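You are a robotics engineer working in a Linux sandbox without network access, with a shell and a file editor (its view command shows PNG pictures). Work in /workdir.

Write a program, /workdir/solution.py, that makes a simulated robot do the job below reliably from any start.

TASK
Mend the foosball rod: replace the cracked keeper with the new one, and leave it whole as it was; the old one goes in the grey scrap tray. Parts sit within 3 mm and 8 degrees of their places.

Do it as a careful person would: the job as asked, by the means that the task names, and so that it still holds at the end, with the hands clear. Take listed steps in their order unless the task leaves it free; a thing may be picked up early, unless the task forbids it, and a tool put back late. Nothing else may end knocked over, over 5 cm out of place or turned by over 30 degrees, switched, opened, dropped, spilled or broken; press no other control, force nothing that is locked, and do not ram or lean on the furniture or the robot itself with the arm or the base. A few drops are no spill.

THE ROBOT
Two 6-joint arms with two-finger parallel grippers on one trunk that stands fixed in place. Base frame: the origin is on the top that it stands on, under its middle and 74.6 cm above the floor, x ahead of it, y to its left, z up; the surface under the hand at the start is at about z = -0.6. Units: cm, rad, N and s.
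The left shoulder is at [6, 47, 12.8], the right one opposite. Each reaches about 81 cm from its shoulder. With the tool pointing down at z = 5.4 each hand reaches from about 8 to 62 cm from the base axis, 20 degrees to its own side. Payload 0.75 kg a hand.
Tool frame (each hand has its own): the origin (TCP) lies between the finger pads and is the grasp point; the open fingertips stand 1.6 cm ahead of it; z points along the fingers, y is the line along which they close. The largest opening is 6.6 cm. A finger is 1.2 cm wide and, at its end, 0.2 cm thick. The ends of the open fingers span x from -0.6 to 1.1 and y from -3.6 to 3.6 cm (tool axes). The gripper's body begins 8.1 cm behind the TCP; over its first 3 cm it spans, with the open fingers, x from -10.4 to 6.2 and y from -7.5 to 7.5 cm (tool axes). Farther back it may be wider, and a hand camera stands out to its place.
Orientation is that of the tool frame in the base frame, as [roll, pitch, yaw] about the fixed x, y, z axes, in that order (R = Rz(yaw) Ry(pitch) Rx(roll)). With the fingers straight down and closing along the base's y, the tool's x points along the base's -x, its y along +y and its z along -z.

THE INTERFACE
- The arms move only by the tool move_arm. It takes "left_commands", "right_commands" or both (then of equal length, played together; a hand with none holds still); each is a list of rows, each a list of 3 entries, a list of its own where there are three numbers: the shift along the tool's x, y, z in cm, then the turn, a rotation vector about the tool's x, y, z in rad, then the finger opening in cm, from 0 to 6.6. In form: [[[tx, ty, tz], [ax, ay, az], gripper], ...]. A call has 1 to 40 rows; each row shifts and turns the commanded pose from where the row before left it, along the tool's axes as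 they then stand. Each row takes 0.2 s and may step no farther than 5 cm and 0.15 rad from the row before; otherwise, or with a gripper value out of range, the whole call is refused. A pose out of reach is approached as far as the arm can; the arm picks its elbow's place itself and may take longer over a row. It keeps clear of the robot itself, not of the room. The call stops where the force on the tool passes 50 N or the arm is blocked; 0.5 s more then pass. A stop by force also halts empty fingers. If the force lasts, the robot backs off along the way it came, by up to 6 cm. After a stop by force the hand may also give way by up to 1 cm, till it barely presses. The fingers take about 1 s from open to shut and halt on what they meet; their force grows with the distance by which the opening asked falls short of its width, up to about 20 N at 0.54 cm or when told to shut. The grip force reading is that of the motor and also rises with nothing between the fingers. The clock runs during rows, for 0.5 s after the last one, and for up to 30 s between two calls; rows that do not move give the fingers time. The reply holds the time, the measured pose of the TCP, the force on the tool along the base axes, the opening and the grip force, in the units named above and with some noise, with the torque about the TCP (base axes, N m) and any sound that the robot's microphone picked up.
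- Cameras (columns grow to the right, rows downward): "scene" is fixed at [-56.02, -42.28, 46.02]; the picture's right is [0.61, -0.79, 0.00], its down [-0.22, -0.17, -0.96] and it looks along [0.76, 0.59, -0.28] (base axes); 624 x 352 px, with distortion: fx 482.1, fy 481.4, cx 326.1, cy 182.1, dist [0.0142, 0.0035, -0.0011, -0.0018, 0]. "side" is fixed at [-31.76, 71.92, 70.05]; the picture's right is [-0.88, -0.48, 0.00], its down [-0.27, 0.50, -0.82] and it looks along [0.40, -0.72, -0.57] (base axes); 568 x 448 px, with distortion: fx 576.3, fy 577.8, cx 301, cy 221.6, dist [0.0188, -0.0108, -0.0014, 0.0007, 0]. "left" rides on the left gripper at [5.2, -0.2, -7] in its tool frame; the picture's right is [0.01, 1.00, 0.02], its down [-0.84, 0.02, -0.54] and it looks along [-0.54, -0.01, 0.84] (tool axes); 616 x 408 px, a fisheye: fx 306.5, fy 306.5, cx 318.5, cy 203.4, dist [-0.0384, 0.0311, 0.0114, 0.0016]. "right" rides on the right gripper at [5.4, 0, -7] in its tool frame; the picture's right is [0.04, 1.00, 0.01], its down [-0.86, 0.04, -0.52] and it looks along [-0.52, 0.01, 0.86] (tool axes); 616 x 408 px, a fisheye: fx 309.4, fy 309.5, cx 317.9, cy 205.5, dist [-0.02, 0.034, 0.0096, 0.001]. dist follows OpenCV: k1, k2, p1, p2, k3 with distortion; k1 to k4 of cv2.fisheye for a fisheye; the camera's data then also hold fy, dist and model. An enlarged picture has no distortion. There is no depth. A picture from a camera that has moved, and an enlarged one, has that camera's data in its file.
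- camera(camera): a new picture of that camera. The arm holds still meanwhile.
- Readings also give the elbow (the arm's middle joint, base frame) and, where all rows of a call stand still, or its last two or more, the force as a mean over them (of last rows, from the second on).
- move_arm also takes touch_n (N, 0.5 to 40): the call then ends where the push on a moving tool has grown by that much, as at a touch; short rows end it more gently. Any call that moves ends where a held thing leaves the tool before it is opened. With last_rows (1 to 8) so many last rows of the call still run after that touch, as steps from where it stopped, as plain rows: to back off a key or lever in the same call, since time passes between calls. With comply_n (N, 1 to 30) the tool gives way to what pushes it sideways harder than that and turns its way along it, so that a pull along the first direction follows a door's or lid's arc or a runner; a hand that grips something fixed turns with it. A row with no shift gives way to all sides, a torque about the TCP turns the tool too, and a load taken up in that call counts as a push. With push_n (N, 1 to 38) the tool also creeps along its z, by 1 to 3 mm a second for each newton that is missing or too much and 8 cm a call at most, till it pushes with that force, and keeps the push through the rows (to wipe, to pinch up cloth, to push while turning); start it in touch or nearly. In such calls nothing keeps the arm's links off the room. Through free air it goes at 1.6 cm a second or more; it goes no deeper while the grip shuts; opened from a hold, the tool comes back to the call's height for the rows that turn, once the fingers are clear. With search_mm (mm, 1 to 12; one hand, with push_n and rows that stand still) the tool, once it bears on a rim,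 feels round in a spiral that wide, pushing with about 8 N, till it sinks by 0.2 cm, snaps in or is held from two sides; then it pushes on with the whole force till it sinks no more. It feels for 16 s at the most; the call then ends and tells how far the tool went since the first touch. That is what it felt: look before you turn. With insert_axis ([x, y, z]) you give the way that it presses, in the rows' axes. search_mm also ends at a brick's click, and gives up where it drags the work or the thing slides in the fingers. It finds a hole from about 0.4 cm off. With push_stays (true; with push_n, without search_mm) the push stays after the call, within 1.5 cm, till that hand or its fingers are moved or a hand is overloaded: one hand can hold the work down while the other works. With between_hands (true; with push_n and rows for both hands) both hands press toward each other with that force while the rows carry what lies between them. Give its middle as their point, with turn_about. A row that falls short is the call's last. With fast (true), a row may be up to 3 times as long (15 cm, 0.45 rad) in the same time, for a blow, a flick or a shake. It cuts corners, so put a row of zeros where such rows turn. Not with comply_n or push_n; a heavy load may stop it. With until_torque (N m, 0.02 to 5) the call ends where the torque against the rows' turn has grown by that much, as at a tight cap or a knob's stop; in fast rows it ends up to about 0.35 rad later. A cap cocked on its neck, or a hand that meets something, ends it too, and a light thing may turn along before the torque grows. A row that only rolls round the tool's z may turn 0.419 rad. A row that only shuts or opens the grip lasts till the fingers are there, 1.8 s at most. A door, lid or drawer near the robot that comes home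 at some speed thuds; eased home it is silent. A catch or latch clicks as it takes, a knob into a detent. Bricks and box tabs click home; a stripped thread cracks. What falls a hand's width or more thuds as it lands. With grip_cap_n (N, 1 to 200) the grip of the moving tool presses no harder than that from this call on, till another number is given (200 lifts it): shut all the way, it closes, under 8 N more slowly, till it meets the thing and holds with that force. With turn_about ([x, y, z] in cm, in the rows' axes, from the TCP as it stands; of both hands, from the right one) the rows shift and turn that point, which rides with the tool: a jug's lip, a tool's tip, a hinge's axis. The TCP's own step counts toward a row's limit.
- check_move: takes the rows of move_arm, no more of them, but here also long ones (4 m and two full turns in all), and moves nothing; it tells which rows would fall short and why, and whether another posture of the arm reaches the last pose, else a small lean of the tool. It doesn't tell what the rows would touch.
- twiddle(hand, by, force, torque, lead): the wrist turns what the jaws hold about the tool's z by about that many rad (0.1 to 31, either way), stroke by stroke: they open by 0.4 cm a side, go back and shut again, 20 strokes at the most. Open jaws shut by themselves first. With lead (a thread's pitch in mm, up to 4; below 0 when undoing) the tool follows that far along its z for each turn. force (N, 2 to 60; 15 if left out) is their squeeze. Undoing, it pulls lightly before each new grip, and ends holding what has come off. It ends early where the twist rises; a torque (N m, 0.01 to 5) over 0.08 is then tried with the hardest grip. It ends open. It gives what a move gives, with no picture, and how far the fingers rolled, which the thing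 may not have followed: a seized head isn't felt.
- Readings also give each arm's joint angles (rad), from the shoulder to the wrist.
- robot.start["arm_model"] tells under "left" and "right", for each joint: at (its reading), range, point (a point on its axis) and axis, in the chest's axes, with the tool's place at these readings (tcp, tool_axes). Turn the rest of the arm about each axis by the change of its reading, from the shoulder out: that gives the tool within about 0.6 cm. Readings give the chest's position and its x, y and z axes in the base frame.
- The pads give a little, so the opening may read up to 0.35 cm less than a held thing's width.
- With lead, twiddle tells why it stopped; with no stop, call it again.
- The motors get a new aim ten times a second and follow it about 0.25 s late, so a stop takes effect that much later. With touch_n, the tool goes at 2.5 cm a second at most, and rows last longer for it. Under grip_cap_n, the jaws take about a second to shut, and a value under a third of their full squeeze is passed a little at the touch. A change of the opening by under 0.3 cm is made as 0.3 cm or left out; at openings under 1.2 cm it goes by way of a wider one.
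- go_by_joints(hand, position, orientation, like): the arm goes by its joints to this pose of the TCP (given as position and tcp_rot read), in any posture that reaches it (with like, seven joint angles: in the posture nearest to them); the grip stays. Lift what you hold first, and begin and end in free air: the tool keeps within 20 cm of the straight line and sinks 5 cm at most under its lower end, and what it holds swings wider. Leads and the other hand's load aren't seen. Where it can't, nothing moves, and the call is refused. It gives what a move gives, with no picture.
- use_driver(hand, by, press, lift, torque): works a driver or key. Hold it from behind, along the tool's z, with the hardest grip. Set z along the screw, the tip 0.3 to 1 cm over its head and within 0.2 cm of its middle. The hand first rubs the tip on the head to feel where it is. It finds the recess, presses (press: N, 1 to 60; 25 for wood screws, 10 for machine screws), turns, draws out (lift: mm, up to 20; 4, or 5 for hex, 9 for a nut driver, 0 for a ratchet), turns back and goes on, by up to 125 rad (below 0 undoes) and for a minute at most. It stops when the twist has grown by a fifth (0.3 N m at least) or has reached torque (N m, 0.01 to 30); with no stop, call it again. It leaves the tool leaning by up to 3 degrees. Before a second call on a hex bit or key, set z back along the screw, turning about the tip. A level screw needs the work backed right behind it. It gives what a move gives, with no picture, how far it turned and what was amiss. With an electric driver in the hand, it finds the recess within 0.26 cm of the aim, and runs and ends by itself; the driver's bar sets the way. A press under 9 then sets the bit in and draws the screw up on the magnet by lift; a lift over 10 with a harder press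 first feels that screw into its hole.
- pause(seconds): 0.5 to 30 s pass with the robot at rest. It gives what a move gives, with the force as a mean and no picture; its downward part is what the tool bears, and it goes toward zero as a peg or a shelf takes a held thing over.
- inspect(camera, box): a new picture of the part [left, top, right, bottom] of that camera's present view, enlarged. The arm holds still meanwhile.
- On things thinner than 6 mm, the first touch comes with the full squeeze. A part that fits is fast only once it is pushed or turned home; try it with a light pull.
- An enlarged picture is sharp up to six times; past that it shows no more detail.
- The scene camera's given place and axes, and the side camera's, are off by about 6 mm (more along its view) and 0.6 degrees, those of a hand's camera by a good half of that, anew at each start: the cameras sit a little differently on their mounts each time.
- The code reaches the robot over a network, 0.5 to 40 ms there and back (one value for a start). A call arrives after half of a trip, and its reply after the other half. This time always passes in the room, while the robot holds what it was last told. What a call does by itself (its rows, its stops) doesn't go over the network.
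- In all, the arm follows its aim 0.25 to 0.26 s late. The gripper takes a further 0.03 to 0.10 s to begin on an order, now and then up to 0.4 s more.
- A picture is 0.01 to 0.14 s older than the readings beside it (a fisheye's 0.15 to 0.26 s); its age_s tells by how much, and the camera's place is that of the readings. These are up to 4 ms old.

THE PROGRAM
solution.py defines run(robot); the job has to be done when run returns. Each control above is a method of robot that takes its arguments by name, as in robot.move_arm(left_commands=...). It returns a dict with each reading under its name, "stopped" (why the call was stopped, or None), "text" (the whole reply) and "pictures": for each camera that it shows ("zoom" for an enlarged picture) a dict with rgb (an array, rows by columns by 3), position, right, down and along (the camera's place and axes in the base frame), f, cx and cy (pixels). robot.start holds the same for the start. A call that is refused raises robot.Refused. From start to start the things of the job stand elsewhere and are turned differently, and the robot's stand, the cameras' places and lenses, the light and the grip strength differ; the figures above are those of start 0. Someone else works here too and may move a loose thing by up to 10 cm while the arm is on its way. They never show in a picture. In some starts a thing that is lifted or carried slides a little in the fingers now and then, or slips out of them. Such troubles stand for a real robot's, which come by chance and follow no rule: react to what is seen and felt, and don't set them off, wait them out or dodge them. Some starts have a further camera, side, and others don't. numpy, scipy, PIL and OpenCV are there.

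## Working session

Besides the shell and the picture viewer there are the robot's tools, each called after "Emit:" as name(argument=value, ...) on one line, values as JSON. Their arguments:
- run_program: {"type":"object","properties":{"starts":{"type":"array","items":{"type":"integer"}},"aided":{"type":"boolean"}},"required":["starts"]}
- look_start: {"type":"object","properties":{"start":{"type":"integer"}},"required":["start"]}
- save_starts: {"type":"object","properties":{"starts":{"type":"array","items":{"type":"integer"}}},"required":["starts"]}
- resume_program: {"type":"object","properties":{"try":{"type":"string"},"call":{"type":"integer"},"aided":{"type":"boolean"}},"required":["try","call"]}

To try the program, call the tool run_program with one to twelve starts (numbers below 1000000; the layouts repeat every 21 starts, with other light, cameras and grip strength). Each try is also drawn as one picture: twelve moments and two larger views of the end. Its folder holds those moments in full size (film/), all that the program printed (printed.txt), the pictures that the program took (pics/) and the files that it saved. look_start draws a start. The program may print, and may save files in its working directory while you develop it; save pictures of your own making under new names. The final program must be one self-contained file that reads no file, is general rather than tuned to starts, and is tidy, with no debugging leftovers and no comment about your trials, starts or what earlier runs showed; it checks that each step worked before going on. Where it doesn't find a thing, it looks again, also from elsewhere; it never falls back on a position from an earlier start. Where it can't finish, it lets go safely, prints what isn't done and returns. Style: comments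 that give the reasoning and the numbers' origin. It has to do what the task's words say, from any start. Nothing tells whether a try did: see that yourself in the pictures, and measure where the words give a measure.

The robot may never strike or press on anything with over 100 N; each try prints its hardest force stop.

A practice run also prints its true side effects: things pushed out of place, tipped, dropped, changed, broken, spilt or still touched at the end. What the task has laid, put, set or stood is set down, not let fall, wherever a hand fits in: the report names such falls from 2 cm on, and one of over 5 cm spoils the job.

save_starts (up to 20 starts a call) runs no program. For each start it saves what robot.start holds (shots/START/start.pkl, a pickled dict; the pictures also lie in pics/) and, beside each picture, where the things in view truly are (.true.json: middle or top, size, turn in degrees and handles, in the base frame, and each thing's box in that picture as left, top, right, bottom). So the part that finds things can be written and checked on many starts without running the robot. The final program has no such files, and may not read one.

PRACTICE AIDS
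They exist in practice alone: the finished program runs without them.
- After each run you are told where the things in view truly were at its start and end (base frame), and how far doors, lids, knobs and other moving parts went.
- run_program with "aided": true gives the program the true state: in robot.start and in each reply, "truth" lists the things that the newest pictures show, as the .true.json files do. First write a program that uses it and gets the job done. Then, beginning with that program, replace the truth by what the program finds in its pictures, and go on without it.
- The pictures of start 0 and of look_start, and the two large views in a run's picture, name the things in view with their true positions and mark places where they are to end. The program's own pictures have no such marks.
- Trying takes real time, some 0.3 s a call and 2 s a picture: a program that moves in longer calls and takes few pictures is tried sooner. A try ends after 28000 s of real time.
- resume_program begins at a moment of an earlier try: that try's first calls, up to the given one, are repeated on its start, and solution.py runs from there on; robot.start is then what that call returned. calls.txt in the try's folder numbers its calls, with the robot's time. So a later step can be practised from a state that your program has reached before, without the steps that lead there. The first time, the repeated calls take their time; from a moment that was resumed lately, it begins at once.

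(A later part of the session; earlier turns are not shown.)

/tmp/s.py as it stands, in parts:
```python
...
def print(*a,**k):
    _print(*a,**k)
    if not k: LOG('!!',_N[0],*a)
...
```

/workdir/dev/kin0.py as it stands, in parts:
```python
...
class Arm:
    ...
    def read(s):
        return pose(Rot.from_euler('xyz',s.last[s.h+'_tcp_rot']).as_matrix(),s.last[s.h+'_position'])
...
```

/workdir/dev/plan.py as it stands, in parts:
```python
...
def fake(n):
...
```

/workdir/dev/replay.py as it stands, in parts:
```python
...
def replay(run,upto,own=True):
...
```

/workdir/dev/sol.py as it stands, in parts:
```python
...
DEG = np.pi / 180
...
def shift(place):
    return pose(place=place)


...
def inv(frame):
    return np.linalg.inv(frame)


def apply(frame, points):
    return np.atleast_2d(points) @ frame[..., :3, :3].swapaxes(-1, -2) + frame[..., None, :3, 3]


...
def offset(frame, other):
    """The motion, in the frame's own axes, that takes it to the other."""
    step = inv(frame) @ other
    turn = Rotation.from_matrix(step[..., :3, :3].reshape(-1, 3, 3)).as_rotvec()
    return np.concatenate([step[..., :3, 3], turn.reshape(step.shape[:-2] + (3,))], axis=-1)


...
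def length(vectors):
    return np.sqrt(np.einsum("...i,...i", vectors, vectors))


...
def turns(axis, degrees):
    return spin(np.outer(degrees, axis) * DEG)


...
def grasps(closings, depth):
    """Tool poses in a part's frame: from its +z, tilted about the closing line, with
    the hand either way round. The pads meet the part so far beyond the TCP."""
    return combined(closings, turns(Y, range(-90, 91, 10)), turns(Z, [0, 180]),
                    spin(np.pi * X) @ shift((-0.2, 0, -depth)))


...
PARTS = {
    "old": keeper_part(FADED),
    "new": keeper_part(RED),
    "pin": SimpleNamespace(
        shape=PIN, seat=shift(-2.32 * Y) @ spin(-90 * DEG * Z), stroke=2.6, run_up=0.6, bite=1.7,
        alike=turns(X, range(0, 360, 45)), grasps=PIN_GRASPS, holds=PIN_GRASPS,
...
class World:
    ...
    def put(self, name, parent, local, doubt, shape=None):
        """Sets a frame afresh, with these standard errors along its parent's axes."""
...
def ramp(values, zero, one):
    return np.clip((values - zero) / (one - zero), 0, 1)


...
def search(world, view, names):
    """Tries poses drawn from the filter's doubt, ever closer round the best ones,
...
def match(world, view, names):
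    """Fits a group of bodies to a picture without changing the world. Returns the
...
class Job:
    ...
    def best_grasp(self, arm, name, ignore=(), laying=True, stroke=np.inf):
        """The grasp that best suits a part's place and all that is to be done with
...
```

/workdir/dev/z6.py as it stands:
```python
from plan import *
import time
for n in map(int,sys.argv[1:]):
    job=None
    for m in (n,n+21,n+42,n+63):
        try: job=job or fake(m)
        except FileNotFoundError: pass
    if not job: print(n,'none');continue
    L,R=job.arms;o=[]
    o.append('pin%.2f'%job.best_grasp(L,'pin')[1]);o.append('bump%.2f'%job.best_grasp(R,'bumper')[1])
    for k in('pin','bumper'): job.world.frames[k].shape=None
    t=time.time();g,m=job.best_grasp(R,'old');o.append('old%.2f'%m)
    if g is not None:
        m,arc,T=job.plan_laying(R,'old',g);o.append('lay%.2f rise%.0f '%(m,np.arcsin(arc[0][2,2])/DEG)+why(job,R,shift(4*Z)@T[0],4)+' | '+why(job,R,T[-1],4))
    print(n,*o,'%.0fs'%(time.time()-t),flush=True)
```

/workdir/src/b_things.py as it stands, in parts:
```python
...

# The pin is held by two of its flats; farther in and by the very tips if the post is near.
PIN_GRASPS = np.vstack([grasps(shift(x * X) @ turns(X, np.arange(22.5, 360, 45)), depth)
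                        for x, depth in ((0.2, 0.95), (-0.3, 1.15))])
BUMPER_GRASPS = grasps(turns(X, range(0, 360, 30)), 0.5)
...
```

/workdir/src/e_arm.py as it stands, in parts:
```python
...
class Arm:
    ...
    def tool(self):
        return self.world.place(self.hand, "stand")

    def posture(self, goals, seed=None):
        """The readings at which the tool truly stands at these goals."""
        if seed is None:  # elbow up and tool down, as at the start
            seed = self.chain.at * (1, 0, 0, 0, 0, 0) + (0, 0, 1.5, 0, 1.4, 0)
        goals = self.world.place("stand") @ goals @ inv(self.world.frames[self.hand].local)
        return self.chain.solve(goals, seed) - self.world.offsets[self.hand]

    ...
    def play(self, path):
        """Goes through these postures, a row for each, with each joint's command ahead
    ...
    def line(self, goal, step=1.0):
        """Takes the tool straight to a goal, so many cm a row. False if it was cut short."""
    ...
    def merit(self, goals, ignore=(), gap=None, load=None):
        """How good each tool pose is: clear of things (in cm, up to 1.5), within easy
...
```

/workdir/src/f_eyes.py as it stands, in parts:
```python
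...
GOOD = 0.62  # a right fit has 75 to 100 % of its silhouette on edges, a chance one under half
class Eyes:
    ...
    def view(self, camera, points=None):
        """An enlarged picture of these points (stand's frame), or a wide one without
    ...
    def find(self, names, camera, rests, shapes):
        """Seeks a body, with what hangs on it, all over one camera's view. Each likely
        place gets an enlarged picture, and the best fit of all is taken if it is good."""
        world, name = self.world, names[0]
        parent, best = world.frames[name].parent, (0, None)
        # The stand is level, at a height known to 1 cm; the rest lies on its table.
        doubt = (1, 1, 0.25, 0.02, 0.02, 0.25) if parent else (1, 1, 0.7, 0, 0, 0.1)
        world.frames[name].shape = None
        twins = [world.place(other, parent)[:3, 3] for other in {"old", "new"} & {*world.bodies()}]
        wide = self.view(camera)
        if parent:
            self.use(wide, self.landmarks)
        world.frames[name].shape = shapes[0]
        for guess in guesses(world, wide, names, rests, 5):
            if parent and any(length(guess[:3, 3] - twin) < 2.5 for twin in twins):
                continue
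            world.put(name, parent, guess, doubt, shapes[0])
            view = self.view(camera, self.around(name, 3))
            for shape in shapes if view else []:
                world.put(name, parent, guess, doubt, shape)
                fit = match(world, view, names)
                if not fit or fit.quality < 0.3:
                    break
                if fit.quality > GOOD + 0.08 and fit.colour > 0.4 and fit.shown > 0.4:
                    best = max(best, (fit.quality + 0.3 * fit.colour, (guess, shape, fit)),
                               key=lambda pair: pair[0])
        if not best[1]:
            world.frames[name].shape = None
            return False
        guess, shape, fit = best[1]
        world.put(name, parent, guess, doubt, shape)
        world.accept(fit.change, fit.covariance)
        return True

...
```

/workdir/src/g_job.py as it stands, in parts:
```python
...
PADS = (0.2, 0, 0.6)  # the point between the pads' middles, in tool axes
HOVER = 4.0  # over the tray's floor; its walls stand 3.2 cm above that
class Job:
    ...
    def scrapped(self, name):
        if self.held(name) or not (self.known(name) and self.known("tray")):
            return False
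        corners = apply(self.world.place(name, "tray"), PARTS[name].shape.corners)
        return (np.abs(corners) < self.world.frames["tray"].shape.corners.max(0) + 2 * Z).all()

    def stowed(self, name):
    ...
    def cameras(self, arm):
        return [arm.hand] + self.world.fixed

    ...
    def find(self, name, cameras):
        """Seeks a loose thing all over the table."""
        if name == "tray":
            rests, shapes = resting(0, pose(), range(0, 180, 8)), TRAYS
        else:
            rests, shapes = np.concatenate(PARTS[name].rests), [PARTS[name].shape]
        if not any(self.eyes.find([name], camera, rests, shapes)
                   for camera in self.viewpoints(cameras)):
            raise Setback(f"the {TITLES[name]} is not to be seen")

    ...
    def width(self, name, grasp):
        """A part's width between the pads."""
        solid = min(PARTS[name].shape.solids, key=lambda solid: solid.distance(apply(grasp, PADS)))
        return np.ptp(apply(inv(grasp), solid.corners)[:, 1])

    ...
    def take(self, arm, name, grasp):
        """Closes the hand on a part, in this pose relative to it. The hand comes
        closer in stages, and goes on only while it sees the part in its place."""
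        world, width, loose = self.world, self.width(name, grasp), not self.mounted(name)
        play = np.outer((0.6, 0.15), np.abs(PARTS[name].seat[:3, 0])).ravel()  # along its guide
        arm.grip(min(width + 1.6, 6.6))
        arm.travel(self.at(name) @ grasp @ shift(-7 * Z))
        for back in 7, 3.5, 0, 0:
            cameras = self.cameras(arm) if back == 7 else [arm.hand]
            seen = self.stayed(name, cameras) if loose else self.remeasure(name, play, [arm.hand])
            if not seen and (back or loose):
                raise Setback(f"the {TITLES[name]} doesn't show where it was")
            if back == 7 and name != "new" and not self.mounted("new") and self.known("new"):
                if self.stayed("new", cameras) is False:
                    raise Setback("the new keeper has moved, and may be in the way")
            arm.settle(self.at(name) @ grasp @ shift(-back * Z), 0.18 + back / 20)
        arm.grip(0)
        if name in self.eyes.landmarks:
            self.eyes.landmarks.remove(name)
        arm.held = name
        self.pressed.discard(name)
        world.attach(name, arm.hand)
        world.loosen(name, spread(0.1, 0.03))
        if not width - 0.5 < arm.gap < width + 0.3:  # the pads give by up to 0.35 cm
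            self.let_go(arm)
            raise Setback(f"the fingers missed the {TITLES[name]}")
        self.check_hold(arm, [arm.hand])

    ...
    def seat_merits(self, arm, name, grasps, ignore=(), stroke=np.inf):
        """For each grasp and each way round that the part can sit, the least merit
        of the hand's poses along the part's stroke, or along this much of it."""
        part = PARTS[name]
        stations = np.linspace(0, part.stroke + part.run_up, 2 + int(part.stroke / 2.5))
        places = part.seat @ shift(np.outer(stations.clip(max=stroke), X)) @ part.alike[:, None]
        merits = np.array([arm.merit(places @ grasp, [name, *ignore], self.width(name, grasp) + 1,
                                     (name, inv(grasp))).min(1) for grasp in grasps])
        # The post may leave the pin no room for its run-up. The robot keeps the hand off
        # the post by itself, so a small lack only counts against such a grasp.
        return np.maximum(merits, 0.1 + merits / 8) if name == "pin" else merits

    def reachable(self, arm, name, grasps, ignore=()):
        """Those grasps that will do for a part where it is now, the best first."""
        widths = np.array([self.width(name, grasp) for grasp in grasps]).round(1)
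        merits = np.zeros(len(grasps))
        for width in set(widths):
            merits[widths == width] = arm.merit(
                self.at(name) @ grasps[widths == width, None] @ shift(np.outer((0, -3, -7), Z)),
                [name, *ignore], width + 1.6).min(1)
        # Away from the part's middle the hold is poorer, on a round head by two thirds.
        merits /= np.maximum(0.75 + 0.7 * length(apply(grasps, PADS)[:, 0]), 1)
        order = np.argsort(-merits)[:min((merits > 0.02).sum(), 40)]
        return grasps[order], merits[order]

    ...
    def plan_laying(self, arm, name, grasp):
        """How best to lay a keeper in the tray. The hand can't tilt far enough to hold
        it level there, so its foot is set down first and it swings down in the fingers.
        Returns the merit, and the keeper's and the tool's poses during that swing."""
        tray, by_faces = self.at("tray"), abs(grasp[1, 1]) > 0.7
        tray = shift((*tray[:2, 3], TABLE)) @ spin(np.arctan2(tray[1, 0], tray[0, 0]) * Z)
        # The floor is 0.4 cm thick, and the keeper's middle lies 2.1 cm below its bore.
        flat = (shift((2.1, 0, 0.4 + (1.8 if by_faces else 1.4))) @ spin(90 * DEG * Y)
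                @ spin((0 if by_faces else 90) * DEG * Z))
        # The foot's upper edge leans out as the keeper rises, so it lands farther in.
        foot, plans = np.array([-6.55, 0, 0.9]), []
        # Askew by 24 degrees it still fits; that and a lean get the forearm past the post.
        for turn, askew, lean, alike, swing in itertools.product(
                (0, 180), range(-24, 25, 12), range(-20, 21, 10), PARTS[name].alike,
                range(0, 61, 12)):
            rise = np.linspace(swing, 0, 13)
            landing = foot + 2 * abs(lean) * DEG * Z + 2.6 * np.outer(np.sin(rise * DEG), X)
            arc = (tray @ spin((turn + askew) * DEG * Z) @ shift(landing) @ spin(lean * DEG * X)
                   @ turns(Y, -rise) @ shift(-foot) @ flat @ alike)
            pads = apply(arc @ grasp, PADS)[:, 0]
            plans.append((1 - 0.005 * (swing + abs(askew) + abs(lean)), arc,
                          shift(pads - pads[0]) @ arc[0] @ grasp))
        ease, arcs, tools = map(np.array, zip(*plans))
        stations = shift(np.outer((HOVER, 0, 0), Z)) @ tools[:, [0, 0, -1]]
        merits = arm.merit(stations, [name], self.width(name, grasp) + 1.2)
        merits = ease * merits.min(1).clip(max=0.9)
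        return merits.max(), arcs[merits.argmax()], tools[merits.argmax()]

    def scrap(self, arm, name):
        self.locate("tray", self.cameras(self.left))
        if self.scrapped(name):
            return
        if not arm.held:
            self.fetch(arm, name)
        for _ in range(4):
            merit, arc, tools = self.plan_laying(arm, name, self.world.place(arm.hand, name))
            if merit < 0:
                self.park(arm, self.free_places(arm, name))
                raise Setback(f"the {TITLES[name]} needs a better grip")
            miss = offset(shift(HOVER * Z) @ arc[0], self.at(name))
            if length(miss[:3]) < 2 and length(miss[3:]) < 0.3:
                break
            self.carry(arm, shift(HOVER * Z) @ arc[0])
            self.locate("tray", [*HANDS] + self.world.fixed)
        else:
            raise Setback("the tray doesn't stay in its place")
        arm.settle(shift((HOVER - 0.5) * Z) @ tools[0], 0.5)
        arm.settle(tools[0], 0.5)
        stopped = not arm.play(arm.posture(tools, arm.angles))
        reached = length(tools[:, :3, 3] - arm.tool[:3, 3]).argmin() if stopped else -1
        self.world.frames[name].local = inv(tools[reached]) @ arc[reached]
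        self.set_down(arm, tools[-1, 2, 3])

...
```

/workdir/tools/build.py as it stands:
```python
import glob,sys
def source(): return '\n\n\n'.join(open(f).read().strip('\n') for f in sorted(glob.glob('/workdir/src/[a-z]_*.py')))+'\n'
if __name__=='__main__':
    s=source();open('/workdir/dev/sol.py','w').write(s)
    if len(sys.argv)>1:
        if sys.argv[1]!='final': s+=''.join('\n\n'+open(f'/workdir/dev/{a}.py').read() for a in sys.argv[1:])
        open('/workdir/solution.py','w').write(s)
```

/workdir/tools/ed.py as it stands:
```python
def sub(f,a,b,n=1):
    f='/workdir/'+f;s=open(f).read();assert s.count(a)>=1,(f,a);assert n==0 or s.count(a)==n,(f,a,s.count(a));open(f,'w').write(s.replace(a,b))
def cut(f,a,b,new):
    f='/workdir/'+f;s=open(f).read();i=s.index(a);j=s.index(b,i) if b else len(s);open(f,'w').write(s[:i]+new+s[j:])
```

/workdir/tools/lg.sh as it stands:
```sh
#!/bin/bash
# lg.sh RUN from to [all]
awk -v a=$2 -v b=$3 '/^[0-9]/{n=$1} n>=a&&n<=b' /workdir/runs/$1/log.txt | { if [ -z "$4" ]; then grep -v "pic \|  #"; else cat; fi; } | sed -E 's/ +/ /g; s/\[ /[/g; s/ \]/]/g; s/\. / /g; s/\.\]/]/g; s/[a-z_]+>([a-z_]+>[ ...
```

```bash
cd /workdir && cat > /tmp/e4.py <<'EOF'
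import sys; sys.path.insert(0,'/workdir/tools')
from ed import *
f='src/e_arm.py'
sub(f,'''                return False
            # A joint that stuck''','''                return False
            if length(offset(*self.chain.tool(np.array([part[-1], self.angles])))[:3]) > 2.5:
                return False  # twice as far behind as sag explains: something is in the way
            # A joint that stuck''')
f='src/g_job.py'
sub(f,'''        stopped = not arm.play(arm.posture(tools, arm.angles))
        reached = length(tools[:, :3, 3] - arm.tool[:3, 3]).argmin() if stopped else -1
''','''        arm.play(arm.posture(tools, arm.angles))
        reached = np.abs(tools[:, 2, 3] - arm.tool[2, 3]).argmin()
''')
sub(f,'''        # The foot's upper edge leans out as the keeper rises, so it lands farther in.
        foot, plans''','''        foot, plans''')
sub(f,'''            landing = foot + 2 * abs(lean) * DEG * Z + 2.6 * np.outer(np.sin(rise * DEG), X)
''','''            # The foot's upper edge leans out as the keeper rises, so it lands farther in.
            # It is slid out only below 25 degrees; more steeply, friction would jam it.
            inward = 2.4 * np.sin(swing * DEG) * ramp(rise, 0, 25)
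            landing = foot + 2 * abs(lean) * DEG * Z + np.outer(inward, X)
''')
sub(f,'''        stations = shift(np.outer((HOVER, 0, 0), Z)) @ tools[:, [0, 0, -1]]
''','''        stations = shift(np.outer((HOVER, 0, 0, 0), Z)) @ tools[:, [0, 0, 7, 12]]
''')
sub(f,'''        merits = np.array([arm.merit(places @ grasp, [name, *ignore], self.width(name, grasp) + 1,
                                     (name, inv(grasp))).min(1) for grasp in grasps])
''','''        merits = np.array([np.minimum(
            arm.merit(places @ grasp, [name, *ignore], self.width(name, grasp) + 1,
                      (name, inv(grasp))).min(1),
            2 * arm.merit(places[:, 0] @ grasp @ shift(-7 * Z), [name, *ignore], 4))  # the way out
            for grasp in grasps])
''')
sub(f,'''            if not seen and (back or loose):
                raise Setback''','''            if loose and not seen:
                arm.line(arm.tool @ shift((back - 7) * Z))
                self.find(name, self.cameras(arm))
            if not seen and (back or loose):
                raise Setback''')
sub(f,'''            rests, shapes = np.concatenate(PARTS[name].rests), [PARTS[name].shape]
''','''            rests, shapes = np.concatenate(PARTS[name].rests), [PARTS[name].shape]
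''')
f='src/f_eyes.py'
sub(f,'''            for shape in shapes if view else []:
                world.put(name, parent, guess, doubt, shape)
                fit = match(world, view, names)
                if not fit or fit.quality < 0.3:
                    break
                if fit.quality > GOOD + 0.08 and fit.colour > 0.4 and fit.shown > 0.4:
                    best = max(best, (fit.quality + 0.3 * fit.colour, (guess, shape, fit)),
                               key=lambda pair: pair[0])
''','''            for number, (start, shape) in enumerate(itertools.product(guess @ twists, shapes)):
                world.put(name, parent, start, doubt, shape)
                fit = view and match(world, view, names)
                if number == 0 and not (fit and fit.quality > 0.3):
                    break
                if fit and fit.quality > GOOD + 0.08 and fit.colour > 0.4 and fit.shown > 0.4:
                    best = max(best, (fit.quality + 0.3 * fit.colour, (start, shape, fit)),
                               key=lambda pair: pair[0])
''')
sub(f,'''        wide = self.view(camera)
''','''        # A keeper fits two thirds of its outline however it is twisted, so all ways compete.
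        twists = turns(Z, range(0, 180, 30) if name in ("old", "new") else [0])
        wide = self.view(camera)
''')
EOF
python3 /tmp/e4.py; python3 tools/build.py hook; cd dev; export OMP_NUM_THREADS=1; (python3 z6.py 0 2 3 4 5 6 7 8 9 & python3 z6.py 10 12 13 14 15 16 17 18 19; wait) | sort -n
```

```text
0 pin0.73 bump1.36 old0.64 lay0.64 rise47 lee0.35 | lee0.41 tray1.3 7s
2 pin1.11 bump1.33 old0.68 lay0.68 rise48 lee0.48 | lee0.46 9s
3 pin1.12 bump1.27 old0.22 lay0.38 rise59 lee0.15 | lee0.42 table0.8 5s
4 pin1.11 bump1.34 old-2.10 lay0.63 rise60 lee0.44 | lee0.49 9s
5 pin0.44 bump1.36 old0.54 lay0.54 rise44 lee0.34 | lee0.35 table1.3 tray1.3 7s
6 pin1.11 bump1.35 old0.75 lay0.75 rise24 lee0.55 | lee0.48 table1.3 tray1.2 12s
7 pin0.84 bump1.34 old0.72 lay0.75 rise24 lee0.40 | lee0.36 tray1.2 7s
8 pin0.70 bump1.35 old0.59 lay0.59 rise34 lee0.40 | lee0.36 table1.2 7s
9 pin0.47 bump1.35 old0.68 lay0.68 rise36 lee0.46 | lee0.43 tray1.2 9s
10 pin0.26 bump0.01 old-0.22 lay0.16 rise24 lee0.27 | lee0.32 table0.3 7s
12 pin0.09 bump1.35 old0.35 lay0.35 rise34 lee0.45 | lee0.39 table0.9 12s
13 pin0.44 bump1.35 old0.39 lay0.39 rise54 lee0.14 | lee0.40 tray1.2 6s
14 pin1.11 bump1.28 old0.49 lay0.49 rise54 lee0.30 | lee0.42 tray1.3 10s
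15 pin1.11 bump1.35 old0.79 lay0.79 rise24 lee0.51 | lee0.45 11s
16 pin0.49 bump1.36 old0.64 lay0.64 rise47 lee0.40 | lee0.45 tray1.1 8s
17 pin0.50 bump1.35 old0.39 lay0.39 rise34 lee0.43 | lee0.37 stand1.0 7s
18 pin1.11 bump1.34 old0.75 lay0.75 rise24 lee0.53 | lee0.47 tray1.2 11s
19 pin0.78 bump1.28 old0.35 lay0.58 rise59 lee0.39 | lee0.50 table1.1 9s
```

```bash
cd /workdir/dev && export OMP_NUM_THREADS=1 && cat > z11.py <<'EOF'
import sys,re
from replay import replay
for run in sys.argv[1:]:
    L=open(f'/workdir/runs/{run}/log.txt').read().split('\n');n=0
    for l in L:
        m=re.match(r'(\d+) pic (\w+) (\S+)',l)
        if m and m[3].endswith('find>find'):
            if m[2]!='scene': break
            n=int(m[1])
        if '=> find new' in l: break
    g=replay(run,n,own=False);T=open('/tmp/rp/log.txt').read()
    print(run,re.findall(r'sc new(\d+)',T),re.findall(r'=> find new.*',T))
EOF
python3 z11.py 022_start207 021_start162 022_start134 022_start201
```

```text
022_start207 ['57', '93', '92', '67', '51', '70', '35', '46', '27', '30', '33', '36', '28', '20', '10'] ['=> find new [ 0.45  7.07 -1.33  0.02 -0.07 77.45]']
021_start162 ['70', '42', '62', '37', '98', '98', '40', '25', '32', '39', '30', '34', '79', '92', '73', '88', '35', '27', '27', '19', '27', '33', '39', '39', '33', '35', '31', '28'] ['=> find new [ 10.27   8.26  -1.35  -0.03  -0.19 -80.17]']
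022_start134 ['94', '93', '58', '55', '52', '59', '27', '25', '31', '25', '29', '22', '28', '31', '34', '24', '23', '25', '33', '28'] ['=> find new [20.98 -6.22 -1.32 -0.08 -0.06  0.55]']
022_start201 ['95', '95', '59', '59', '58', '96', '49', '33', '35', '30', '35', '39', '30', '23', '30', '24', '19', '23', '42', '31', '30', '33', '34', '25'] ['=> find new [17.13  6.99 -1.34 -0.12 -0.03 28.03]']
```

```bash
cd /workdir && cat > tools/slides.py <<'EOF'
import sys,glob,re,numpy as np
for p in sys.argv[1:]:
  for D in sorted(glob.glob(f'/workdir/runs/{p}*')):
    last={};moves=[];n=0
    for l in open(D+'/log.txt'):
        m=re.match(r'(\d+) t\d+ (\w) (\S+)',l)
        if m: n=m[1];moves.append(m[3])
        m=re.search(r'=> check_hold (\w+) .*hand \[(.*?)\] x \[(.*?)\]',l)
        if m:
            v=np.array((m[2]+' '+m[3]).split(),float)
            if m[1] in last:
                v0,k=last[m[1]];d=v-v0
                if (np.abs(d[:3]).max()>0.18 or np.abs(d[3:]).max()>0.07) and not any(('slide' in x or 'take>grip' in x) for x in moves[k:][-3:]): print(D[-12:],n,m[1],d.round(2),moves[-1][-30:])
            last[m[1]]=v,len(moves)
EOF
python3 tools/slides.py 016 018 019 022; cat runs/022_start202/printed.txt; ls runs/022_start202; W=130 tools/lg.sh 022_start202 418 475
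```

```text
/016_start19 179 old [ 0.03  0.   -0.02 -0.03  0.    0.11] recover>relax
s/016_start8 169 old [ 0.01  0.01 -0.02  0.06  0.   -0.09] step>scrap>carry>travel
018_start105 179 old [ 0.22  0.01  0.   -0.35 -0.    0.47] recover>relax
018_start112 325 bumper [-0.05 -0.    0.22  0.    0.01  0.01] tep>put_on>thread>carry>travel
018_start115 198 old [-0.06  0.   -0.08 -0.03  0.    0.11] recover>relax
018_start121 159 old [-0.1   0.    0.04  0.02  0.   -0.09] step>scrap>carry>travel
018_start121 200 new [0.39 0.   2.25 0.01 0.   0.01] step>put_on>fetch>lift
018_start121 294 pin [-0.12 -0.01  0.06  0.04  0.   -0.09] step>put_on>thread
018_start122 181 old [-0.14 -0.    0.03 -0.2   0.   -0.18] recover>relax
018_start123 161 old [-0.21  0.02  0.16  0.   -0.    0.  ] step>scrap>carry>travel
019_start127 185 old [ 0.41 -0.01  0.09  0.12 -0.01 -0.06] step>scrap>carry>travel
019_start130 235 new [ 0.08 -0.01  0.33  0.   -0.    0.02] tep>put_on>thread>carry>travel
019_start130 285 pin [ 0.05 -0.01  0.24 -0.05  0.   -0.07] tep>put_on>thread>carry>travel
019_start134 70 bumper [-0.04  0.   -0.44  0.01  0.    0.11] step>put_by>park>carry>travel
022_start134 225 new [ 0.07  0.01  0.26 -0.01  0.    0.  ] step>put_on>fetch>lift
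022_start134 279 pin [ 0.02  0.    0.24 -0.01 -0.01 -0.06] tep>put_on>thread>carry>travel
022_start206 270 pin [-0.04  0.01  0.29  0.02  0.   -0.07] tep>put_on>thread>carry>travel
Setback: the bumper doesn't show where it was.
The rod is mended.
calls.txt
film
film.png
log.txt
pics
printed.txt
replies.pkl
solution.py
tiles.pkl
 => let_go pin [0.02 -0.01 0.06 -0.55 -0.75 -0.93]
419 t543 l retire>travel 34 p [-33.96 3.92 14.63] F [4 6 2] g 3.54 0.1
 => stayed bumper [12.2 3.27 -8.42 -1.71 -0.57 -0.28]
423 t545 r fetch>take>grip 5 p [24.58 6.25 14.85] F [1 -0 -2] g 4.74 0.0
424 t549 r fetch>take>travel 17 p [24.27 3.46 -1.07] F [-1 1 4] g 4.74 0.1
 => stayed bumper [12.2 3.27 -8.42 -1.71 -0.57 -0.28]
!! 427 Setback: the bumper doesn't show where it was.
428 t552 r recover>relax 7 p [24.23 3.38 -1.15] F [-0 -1 2] g 4.74 0.1
429 t554 r recover 12 p [24.21 3.7 4.68] F [-0 0 -5] g 4.74 0.0
430 t558 r retire>travel 12 p [24.22 5.99 14.57] F [-0 -1 -5] g 4.74 0.0
 => stayed bumper [12.2 3.27 -8.42 -1.71 -0.57 -0.28]
 => find bumper [18.21 2.7 -8.27 -0.02 -0.07 -10.45]
440 t561 r fetch>take>grip 5 p [24.23 5.96 14.55] F [-0 -1 -5] g 4.74 0.1
441 t565 r fetch>take>travel 17 p [30.35 2.89 -0.71] F [-6 3 2] g 4.74 0.2
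 => stayed bumper [18.26 2.77 -8.41 0.04 -0.07 -10.67]
 => stayed bumper [18.25 2.77 -8.41 -0 -0.06 -10.52]
446 t568 r fetch>take>settle 9 p [30.58 2.67 -4.19] F [-1 -1 5] g 4.74 0.1
 => stayed bumper [18.27 2.81 -8.41 -0.01 -0.05 -10.83]
448 t571 r fetch>take>settle 9 p [30.81 2.95 -7.96] F [-1 1 5] g 4.74 0.1
449 t572 r fetch>take>settle 6 p [30.63 2.86 -8.02] F [5 0 -2] g 4.74 0.0
 => stayed bumper [18.3 2.76 -8.4 0.07 -0.1 -10.69]
451 t574 r fetch>take>grip 5 p [30.64 2.81 -8] F [5 -1 -0] g 3.04 33.1
 => check_hold bumper [18.29 2.79 -8.41 0.31 0.02 -10.28] hand [0.18 -0.01 0.39] x [1 -0 0.01]
453 t577 r fetch>lift 9 p [30.54 2.85 -5.06] F [0 1 -7] g 3.04 32.8
 => check_hold bumper [18.16 2.81 -5.41 0.63 -0.11 -10.31] hand [0.18 -0.02 0.39] x [1 -0 0]
455 t582 r thread>carry>travel 22 p [15.67 0.07 3.25] F [6 1 -1] g 3.04 33.2
 => check_hold bumper [3.26 -0.03 2.91 0.08 -0.64 0.05] hand [0.18 -0.02 0.39] x [1 -0 0]
459 t585 r put_on>thread 8 p [15.51 0.1 0.41] F [-2 -1 4] g 3.04 33.2
 => check_hold bumper [3.14 0.07 0.04 0.15 0.05 -0.27] hand [0.18 -0.02 0.38] x [1 -0 0]
461 t587 r put_on>thread 6 p [15.39 0.08 0.2] F [7 0 -1] g 3.04 33.1
 => check_hold bumper [2.99 0.04 -0.17 0.23 -0.18 -0.01] hand [0.18 -0.02 0.38] x [1 -0 0]
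463 t589 r put_on>thread 6 p [14.95 -0.09 0.3] F [5 -0 -1] g 3.04 33.3
 => check_hold bumper [2.57 -0.14 -0.06 -0.08 0.06 0] hand [0.18 -0.02 0.39] x [1 -0 0]
465 t591 r put_on>thread 6 p [14.72 0.07 0.52] F [7 -0 -3] g 3.04 33.0
 => check_hold bumper [2.32 0.05 0.15 -0.03 0.18 -0.29] hand [0.18 -0.02 0.38] x [1 0 -0]
469 t593 r put_on>thread 6 p [14.43 0.15 0.34] F [8 0 -2] g 3.04 33.0
 => check_hold bumper [2.04 0.09 -0.03 0.15 -0.02 0.07] hand [0.18 -0.02 0.38] x [1 -0 0]
471 t595 r put_on>thread 6 p [14.25 -0.04 0.36] F [7 1 -2] g 3.04 33.1
 => check_hold bumper [1.85 -0.07 0.01 0.2 -0.07 0.43] hand [0.18 -0.02 0.38] x [1 -0 0]
473 t597 r thread>press>slide 5 p [14.02 0.02 0.42] F [8 0 -3] g 3.04 33.1
474 t598 r thread>press>slide 5 p [13.68 0.05 0.42] F [8 0 -3] g 3.04 32.8
475 t600 r thread>press>slide 5 p [13.27 0.04 0.4] F [7 -0 -1] g 3.04 32.9
```

```bash
cd /workdir && W=150 tools/lg.sh 018_start121 194 208;  echo; W=150 tools/lg.sh 022_start134 218 228; for r in 019_start134 022_start134 019_start130 022_start206 019_start127 018_start123 018_start112; do echo $r; grep "check_hold" runs/$r/log.txt | sed -E 's/.*check_hold (\w+).*hand \[ *(\S+) +(\S+) +([-0-9.]+) *\].*/\1 \4/' | awk '{if($1!=p){printf "\n  %s:",$1;q=9}; if(($2-q)^2>0.005){printf " %s",$2;q=$2}; p=$1}'; echo; done
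```

```text
 => stayed new [19.58 -5.7 -1.32 0.02 0.04 -60.41]
195 t243 r fetch>take>settle 8 p [19.64 -5.81 -0.87] F [-0 -1 4] g 4.21 0.2
196 t245 r fetch>take>settle 6 p [19.49 -5.71 -0.77] F [6 1 -2] g 4.21 0.1
 => stayed new [19.58 -5.71 -1.32 -0.02 0.06 -60.43]
198 t247 r fetch>take>grip 5 p [19.45 -5.62 -0.76] F [4 1 -0] g 2.73 32.9
 => check_hold new [19.52 -5.68 -1.29 0.41 -0.36 -60.27] hand [0.2 0 0.5] x [0.98 0 -0.18]
200 t250 r fetch>lift 9 p [19.36 -5.63 2.05] F [-2 -0 -5] g 2.69 32.9
 => check_hold new [19.46 -5.68 -0.79 0.66 0.04 -60.02] hand [0.59 0 2.75] x [0.99 0 -0.17]
203 t255 r thread>carry>travel 20 p [15.8 -0.05 5.89] F [-1 -1 -4] g 2.69 32.9
 => check_hold new [15.95 -0.03 3.1 -0.27 -0.43 -0.07] hand [0.59 0 2.75] x [0.99 0 -0.17]
207 t257 r put_on>thread 8 p [15.74 -0.08 3.08] F [0 1 4] g 2.69 32.6
 => check_hold new [15.85 -0.05 0.26 0.31 0.46 0.76] hand [0.59 0 2.74] x [0.99 0 -0.17]

 => stayed new [20.91 -6.18 -1.26 -0.05 -0.16 0.52]
219 t264 r fetch>take>settle 9 p [21.44 -6.09 2.83] F [0 -1 4] g 4.24 0.0
 => stayed new [20.91 -6.18 -1.26 0.05 -0.18 0.77]
221 t266 r fetch>take>settle 9 p [20.86 -6.1 -0.65] F [0 -0 4] g 4.24 0.0
 => stayed new [20.93 -6.17 -1.26 0.02 -0.16 0.58]
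223 t268 r fetch>take>grip 5 p [20.87 -6.09 -0.69] F [1 -0 4] g 2.73 32.7
 => check_hold new [20.93 -6.13 -1.25 -0.32 -0.13 0.64] hand [0.17 0 0.54] x [0.99 -0 -0.17]
225 t271 r fetch>lift 9 p [20.87 -6.1 2.01] F [-1 -1 -6] g 2.73 33.0
 => check_hold new [20.96 -6.11 1.16 0.11 -0.99 0.95] hand [0.24 0.01 0.8] x [0.98 0 -0.17]
227 t274 r thread>carry>travel 13 p [15.96 -0.04 3.96] F [7 1 -2] g 2.73 32.8
019_start134

  55: pic
  bumper: 0.44
  65: pic
  66: pic
  67: pic
  bumper: 0.35
  69: pic
  bumper: 0.35
  71: pic
  72: pic
  73: pic
  bumper: -0.09
022_start134

  55: pic
  bumper: 0.43
  65: pic
  66: pic
  67: pic
  bumper: 0.38
  69: pic
  bumper: 0.37
  71: pic
  72: pic
  73: pic
  bumper: 0.38
  106: pic
  pin: 0.98
  115: pic
  116: pic
  117: pic
  pin: 0.96
  140: pic
  old: 0.49
  160: pic
  161: pic
  162: pic
  old: 0.43
  167: pic
  old: 0.42
  170: pic
  171: pic
  172: pic
  old: 0.4
  224: pic
  new: 0.54
  226: pic
  new: 0.8
  228: pic
  229: pic
  230: pic
  new: 0.86
  232: pic
  new: 0.87
  234: pic
  new: 0.86
  236: pic
  new: 0.87
  238: pic
  239: pic
  240: pic
  new: 0.87
  242: pic
  new: 0.87
  244: pic
  new: 0.87
  253: pic
  new: 0.87
  271: pic
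  new: 0.87
  278: pic
  pin: 0.99
  280: pic
  281: pic
  282: pic
  pin: 1.23
  284: pic
  pin: 1.25
  286: pic
  287: pic
  288: pic
  pin: 1.26
  290: pic
  pin: 1.26
  292: pic
  pin: 1.25
  300: pic
  pin: 1.23
  307: pic
  pin: 1.25
  328: pic
  bumper: 0.45
  330: pic
  bumper: 0.45
  332: pic
  333: pic
  334: pic
  bumper: 0.43
  336: pic
  bumper: 0.45
  338: pic
  bumper: 0.45
  340: pic
  bumper: 0.44
  342: pic
  343: pic
  344: pic
  bumper: 0.43
  346: pic
  bumper: 0.44
  348: pic
  bumper: 0.45
  355: pic
  bumper: 0.45
  360: pic
  bumper: 0.44
019_start130

  55: pic
  bumper: 0.47
  65: pic
  66: pic
  67: pic
  bumper: 0.44
  69: pic
  bumper: 0.44
  71: pic
  72: pic
  73: pic
  bumper: 0.46
  103: pic
  pin: 0.96
  112: pic
  113: pic
  114: pic
  pin: 0.96
  135: pic
  new: 3.81
  137: pic
  new: 3.82
  139: pic
  140: pic
  141: pic
  new: 3.82
  168: pic
  old: 0.53
  189: pic
  190: pic
  191: pic
  old: 0.53
  196: pic
  old: 0.53
  199: pic
  200: pic
  201: pic
  old: 0.53
  232: pic
  new: 0.55
  234: pic
  new: 0.55
  236: pic
  237: pic
  238: pic
  new: 0.88
  240: pic
  new: 0.9
  242: pic
  new: 0.9
  244: pic
  new: 0.9
  246: pic
  247: pic
  248: pic
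  new: 0.91
  250: pic
  new: 0.9
  252: pic
  new: 0.9
  261: pic
  new: 0.9
  276: pic
  new: 0.9
  283: pic
  pin: 0.95
  286: pic
  287: pic
  288: pic
  pin: 1.19
  290: pic
  pin: 1.2
  292: pic
  293: pic
  294: pic
  pin: 1.21
  296: pic
  297: pic
  298: pic
  pin: 1.21
  300: pic
  pin: 1.2
  302: pic
  pin: 1.2
  310: pic
  pin: 1.2
  316: pic
  317: pic
  318: pic
  pin: 1.21
  320: pic
  pin: 1.2
  322: pic
  323: pic
  324: pic
  pin: 1.2
  326: pic
  pin: 1.2
  328: pic
  pin: 1.19
  337: pic
  pin: 1.18
  343: pic
  pin: 1.18
  365: pic
  bumper: 0.48
  367: pic
  bumper: 0.49
  369: pic
  370: pic
  371: pic
  bumper: 0.51
  373: pic
  bumper: 0.5
  375: pic
  bumper: 0.5
  377: pic
  bumper: 0.5
  379: pic
  380: pic
  381: pic
  bumper: 0.49
  383: pic
  bumper: 0.49
  385: pic
  bumper: 0.48
  392: pic
  bumper: 0.48
  398: pic
  bumper: 0.47
022_start206

  54: pic
  bumper: 0.41
  63: pic
  64: pic
  65: pic
  bumper: 0.41
  67: pic
  bumper: 0.41
  69: pic
  70: pic
  71: pic
  bumper: 0.4
  101: pic
  pin: 0.96
  108: pic
  109: pic
  110: pic
  pin: 0.95
  133: pic
  old: 0.56
  154: pic
  155: pic
  156: pic
  old: 0.57
  161: pic
  old: 0.56
  164: pic
  165: pic
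  166: pic
  old: 0.58
  168: pic
  169: pic
  170: pic
  old: 0.6
  211: pic
  new: 0.56
  213: pic
  new: 0.56
  215: pic
  216: pic
  217: pic
  new: 0.56
  219: pic
  new: 0.56
  221: pic
  new: 0.56
  223: pic
  new: 0.56
  225: pic
  226: pic
  227: pic
  new: 0.56
  229: pic
  new: 0.56
  231: pic
  new: 0.56
  242: pic
  new: 0.55
  262: pic
  new: 0.55
  269: pic
  pin: 1.08
  271: pic
  272: pic
  273: pic
  pin: 1.37
  275: pic
  pin: 1.41
  277: pic
  pin: 1.44
  279: pic
  280: pic
  281: pic
  pin: 1.4
  283: pic
  pin: 1.5
  285: pic
  pin: 1.57
  294: pic
  pin: 1.61
  301: pic
  pin: 1.64
  323: pic
  bumper: 0.43
  325: pic
  bumper: 0.42
  327: pic
  328: pic
  329: pic
  bumper: 0.56
  331: pic
  bumper: 0.57
  333: pic
  bumper: 0.57
  335: pic
  bumper: 0.57
  337: pic
  338: pic
  339: pic
  bumper: 0.57
  341: pic
  bumper: 0.57
  343: pic
  bumper: 0.57
  350: pic
  bumper: 0.57
  353: pic
  bumper: 0.57
019_start127

  56: pic
  bumper: 0.46
  66: pic
  67: pic
  68: pic
  bumper: 0.47
  70: pic
  bumper: 0.48
  72: pic
  73: pic
  74: pic
  bumper: 0.5
  107: pic
  pin: 1.04
  114: pic
  115: pic
  116: pic
  pin: 1.06
  138: pic
  old: 0.65
  159: pic
  160: pic
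  161: pic
  old: 0.64
  166: pic
  old: 0.64
  169: pic
  170: pic
  171: pic
  old: 0.66
  183: pic
  184: pic
  old: 0.62
  186: pic
  187: pic
  188: pic
  old: 0.71
  190: pic
  191: pic
  192: pic
  old: 0.71
  194: pic
  195: pic
  196: pic
  old: 0.71
  230: pic
  new: 0.65
  232: pic
  new: 0.65
  235: pic
  236: pic
  237: pic
  new: 0.65
  239: pic
  new: 0.65
  241: pic
  new: 0.65
  243: pic
  new: 0.65
  245: pic
  246: pic
  247: pic
  new: 0.65
  249: pic
  new: 0.65
  251: pic
  new: 0.65
  254: pic
  new: 0.65
  259: pic
  260: pic
  261: pic
  new: 0.65
  263: pic
  new: 0.65
  265: pic
  new: 0.65
  267: pic
  new: 0.65
  269: pic
  270: pic
  271: pic
  new: 0.65
  273: pic
  new: 0.65
  275: pic
  new: 0.65
  286: pic
  new: 0.65
  306: pic
  new: 0.66
  313: pic
  pin: 1.07
  315: pic
  316: pic
  317: pic
  pin: 1.07
  319: pic
  pin: 1.09
  321: pic
  322: pic
  323: pic
  pin: 1.07
  325: pic
  pin: 1.09
  327: pic
  pin: 1.09
  336: pic
  pin: 1.09
  343: pic
  pin: 1.07
  364: pic
  bumper: 0.37
  366: pic
  bumper: 0.37
  368: pic
  369: pic
  370: pic
  bumper: 0.36
  372: pic
  bumper: 0.37
  374: pic
  bumper: 0.36
  376: pic
  bumper: 0.37
  378: pic
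  379: pic
  380: pic
  bumper: 0.36
  382: pic
  bumper: 0.37
  384: pic
  bumper: 0.37
  391: pic
  bumper: 0.37
  397: pic
  bumper: 0.37
018_start123

  50: pic
  bumper: 0.28
  58: pic
  59: pic
  60: pic
  bumper: 0.24
  62: pic
  bumper: 0.23
  64: pic
  65: pic
  66: pic
  bumper: 0.25
  98: pic
  pin: 0.97
  106: pic
  107: pic
  108: pic
  pin: 0.97
  132: pic
  old: 0.59
  152: pic
  153: pic
  154: pic
  old: 0.62
  159: pic
  old: 0.59
  162: pic
  163: pic
  164: pic
  old: 0.75
  169: pic
  old: 0.74
  171: pic
  172: pic
  173: pic
  old: 0.77
  209: pic
  new: 0.58
  211: pic
  new: 0.58
  213: pic
  214: pic
  215: pic
  new: 0.58
  217: pic
  new: 0.58
  219: pic
  new: 0.58
  221: pic
  new: 0.57
  223: pic
  224: pic
  225: pic
  new: 0.58
  227: pic
  new: 0.58
  229: pic
  new: 0.58
  238: pic
  new: 0.57
  256: pic
  new: 0.58
  263: pic
  pin: 1.03
  266: pic
  267: pic
  268: pic
  pin: 1.07
  270: pic
  pin: 1.06
  272: pic
  273: pic
  274: pic
  pin: 1.05
  276: pic
  pin: 1.04
  278: pic
  pin: 1.04
  286: pic
  pin: 1.03
  295: pic
  pin: 0.94
  317: pic
  bumper: 0.54
  319: pic
  bumper: 0.54
  321: pic
  322: pic
  323: pic
  bumper: 0.55
  325: pic
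  bumper: 0.55
  327: pic
  bumper: 0.55
  329: pic
  bumper: 0.55
  331: pic
  332: pic
  333: pic
  bumper: 0.55
  335: pic
  bumper: 0.55
  337: pic
  bumper: 0.55
  343: pic
  bumper: 0.55
  349: pic
  bumper: 0.55
018_start112

  55: pic
  bumper: 0.37
  64: pic
  65: pic
  66: pic
  bumper: 0.36
  68: pic
  bumper: 0.35
  70: pic
  71: pic
  72: pic
  bumper: 0.36
  104: pic
  pin: 1.02
  113: pic
  114: pic
  115: pic
  pin: 1.02
  138: pic
  old: 0.45
  159: pic
  160: pic
  161: pic
  old: 0.45
  166: pic
  old: 0.45
  169: pic
  170: pic
  171: pic
  old: 0.46
  206: pic
  new: 0.52
  208: pic
  new: 0.52
  210: pic
  211: pic
  212: pic
  new: 0.52
  214: pic
  new: 0.52
  216: pic
  new: 0.51
  218: pic
  new: 0.51
  220: pic
  221: pic
  222: pic
  new: 0.52
  224: pic
  new: 0.51
  226: pic
  new: 0.52
  236: pic
  new: 0.51
  256: pic
  new: 0.51
  263: pic
  pin: 1.1
  266: pic
  267: pic
  268: pic
  pin: 1.1
  270: pic
  pin: 1.1
  272: pic
  273: pic
  274: pic
  pin: 1.12
  276: pic
  277: pic
  278: pic
  pin: 1.1
  280: pic
  pin: 1.1
  282: pic
  pin: 1.1
  291: pic
  pin: 1.09
  298: pic
  pin: 1.09
  320: pic
  bumper: 0.47
  322: pic
  bumper: 0.47
  326: pic
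  327: pic
  328: pic
  bumper: 0.69
  330: pic
  bumper: 0.69
  332: pic
  bumper: 0.69
  334: pic
  bumper: 0.69
  336: pic
  337: pic
  338: pic
  bumper: 0.71
  340: pic
  bumper: 0.7
  342: pic
  bumper: 0.69
  349: pic
  bumper: 0.69
  355: pic
  bumper: 0.69
```

```bash
cd /workdir/dev && export OMP_NUM_THREADS=1 && cat > z12.py <<'EOF'
from plan import *
V=[(0.2,0.95),(-0.3,1.15),(0.35,0.6),(0.2,0.6),(0.0,0.6),(-0.1,0.6),(-0.1,0.75),(-0.2,0.75)]
print('  ',*V)
for n in map(int,sys.argv[1:]):
    job=None
    for m in (n,n+21,n+42,n+63):
        try: job=job or fake(m)
        except FileNotFoundError: pass
    L,R=job.arms;o=[];job.world.frames['new'].shape=None
    for x,dp in V:
        PARTS['pin'].grasps=grasps(shift(x*X)@turns(X,np.arange(22.5,360,45)),dp);g,m=job.best_grasp(L,'pin')
        o.append('%.2f'%m+(' t%+3.0f%s'%(np.arcsin(-g[0,2])/DEG,'+-'[int(g[0,0]<0)]) if g is not None else '      '))
    print(n,*o,sep=' | ',flush=True)
EOF
python3 z12.py 0 2 5 8 9 10 12 13 16 17
```

```text
   (0.2, 0.95) (-0.3, 1.15) (0.35, 0.6) (0.2, 0.6) (0.0, 0.6) (-0.1, 0.6) (-0.1, 0.75) (-0.2, 0.75)
0 | 0.73 t+20+ | 0.33 t+30+ | 0.77 t+20+ | 0.65 t+20+ | 0.44 t+20+ | 0.19 t+20+ | 0.32 t+20+ | 0.12 t+30+
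2 | 1.11 t+30+ | 0.58 t+40+ | 1.21 t+30+ | 0.94 t+40+ | 0.61 t+30+ | 0.43 t+30+ | 0.55 t+30+ | 0.32 t+30+
5 | 0.44 t+10- | 0.10 t+20+ | 0.43 t+10- | 0.41 t+10- | 0.29 t+20+ | 0.19 t+20+ | 0.32 t+20+ | 0.07 t+20+
8 | 0.70 t+20+ | 0.10 t+20+ | 0.57 t+20+ | 0.65 t+20+ | 0.44 t+20+ | 0.19 t+20+ | 0.32 t+20+ | 0.07 t+20+
9 | 1.11 t+30+ | 0.58 t+40+ | 1.20 t+30+ | 0.92 t+30+ | 0.60 t+30+ | 0.42 t+30+ | 0.55 t+30+ | 0.32 t+30+
10 | 0.26 t+10+ | 0.03 t+20+ | 0.29 t+10+ | 0.16 t+10+ | 0.00 t+20+ | 0.01 t+20+ | 0.01 t+20+ | 0.02 t+20+
12 | 0.09 t+10+ | 0.09 t+20+ | 0.09 t+10+ | 0.09 t+10- | -1.00       | -1.00       | -1.00       | 0.05 t+20+
13 | 0.44 t+10- | 0.10 t+20+ | 0.48 t+20- | 0.41 t+10- | 0.31 t+20+ | 0.19 t+20+ | 0.32 t+20+ | 0.09 t+30+
16 | 0.49 t+20- | 0.10 t+20+ | 0.54 t+20- | 0.33 t+20- | 0.08 t+20+ | 0.09 t+20+ | 0.09 t+20+ | 0.07 t+20+
17 | 0.50 t+20- | 0.10 t+20+ | 0.54 t+20- | 0.43 t+20+ | 0.44 t+20+ | 0.19 t+20+ | 0.32 t+20+ | 0.07 t+20+
```

```bash
cd /workdir && cat > /tmp/e5.py <<'EOF'
import sys; sys.path.insert(0,'/workdir/tools')
from ed import *
sub('src/b_things.py','''# The pin is held by two of its flats; farther in and by the very tips if the post is near.
''','''# The pin is held by two of its flats: in the pads' middle, where it can slide a little
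# without falling, or, off the table, by their tips.
''')
sub('src/b_things.py','((0.2, 0.95), (-0.3, 1.15))','((0.3, 0.65), (0, 1.05))')
sub('src/g_job.py','''        merits /= np.maximum(0.75 + 0.7 * length(apply(grasps, PADS)[:, 0]), 1)
''','''        merits /= np.interp(length(apply(grasps, PADS)[:, 0]), (0.35, 0.5), (1, 3))
''')
sub('src/g_job.py','''        # Away from the part's middle the hold is poorer, on a round head by two thirds.
''','''        # A hold away from the part's middle, or from the pads', is a last resort.
''')
EOF
python3 /tmp/e5.py; python3 tools/build.py hook; cd dev; export OMP_NUM_THREADS=1; python3 z6.py 12 10 5
```

```text
12 pin0.09 bump1.35 old0.35 lay0.35 rise34 lee0.45 | lee0.39 table0.9 12s
10 pin0.25 bump0.01 old-0.22 lay0.16 rise24 lee0.27 | lee0.32 table0.3 7s
5 pin0.45 bump1.36 old0.54 lay0.54 rise44 lee0.34 | lee0.35 table1.3 tray1.3 7s
```

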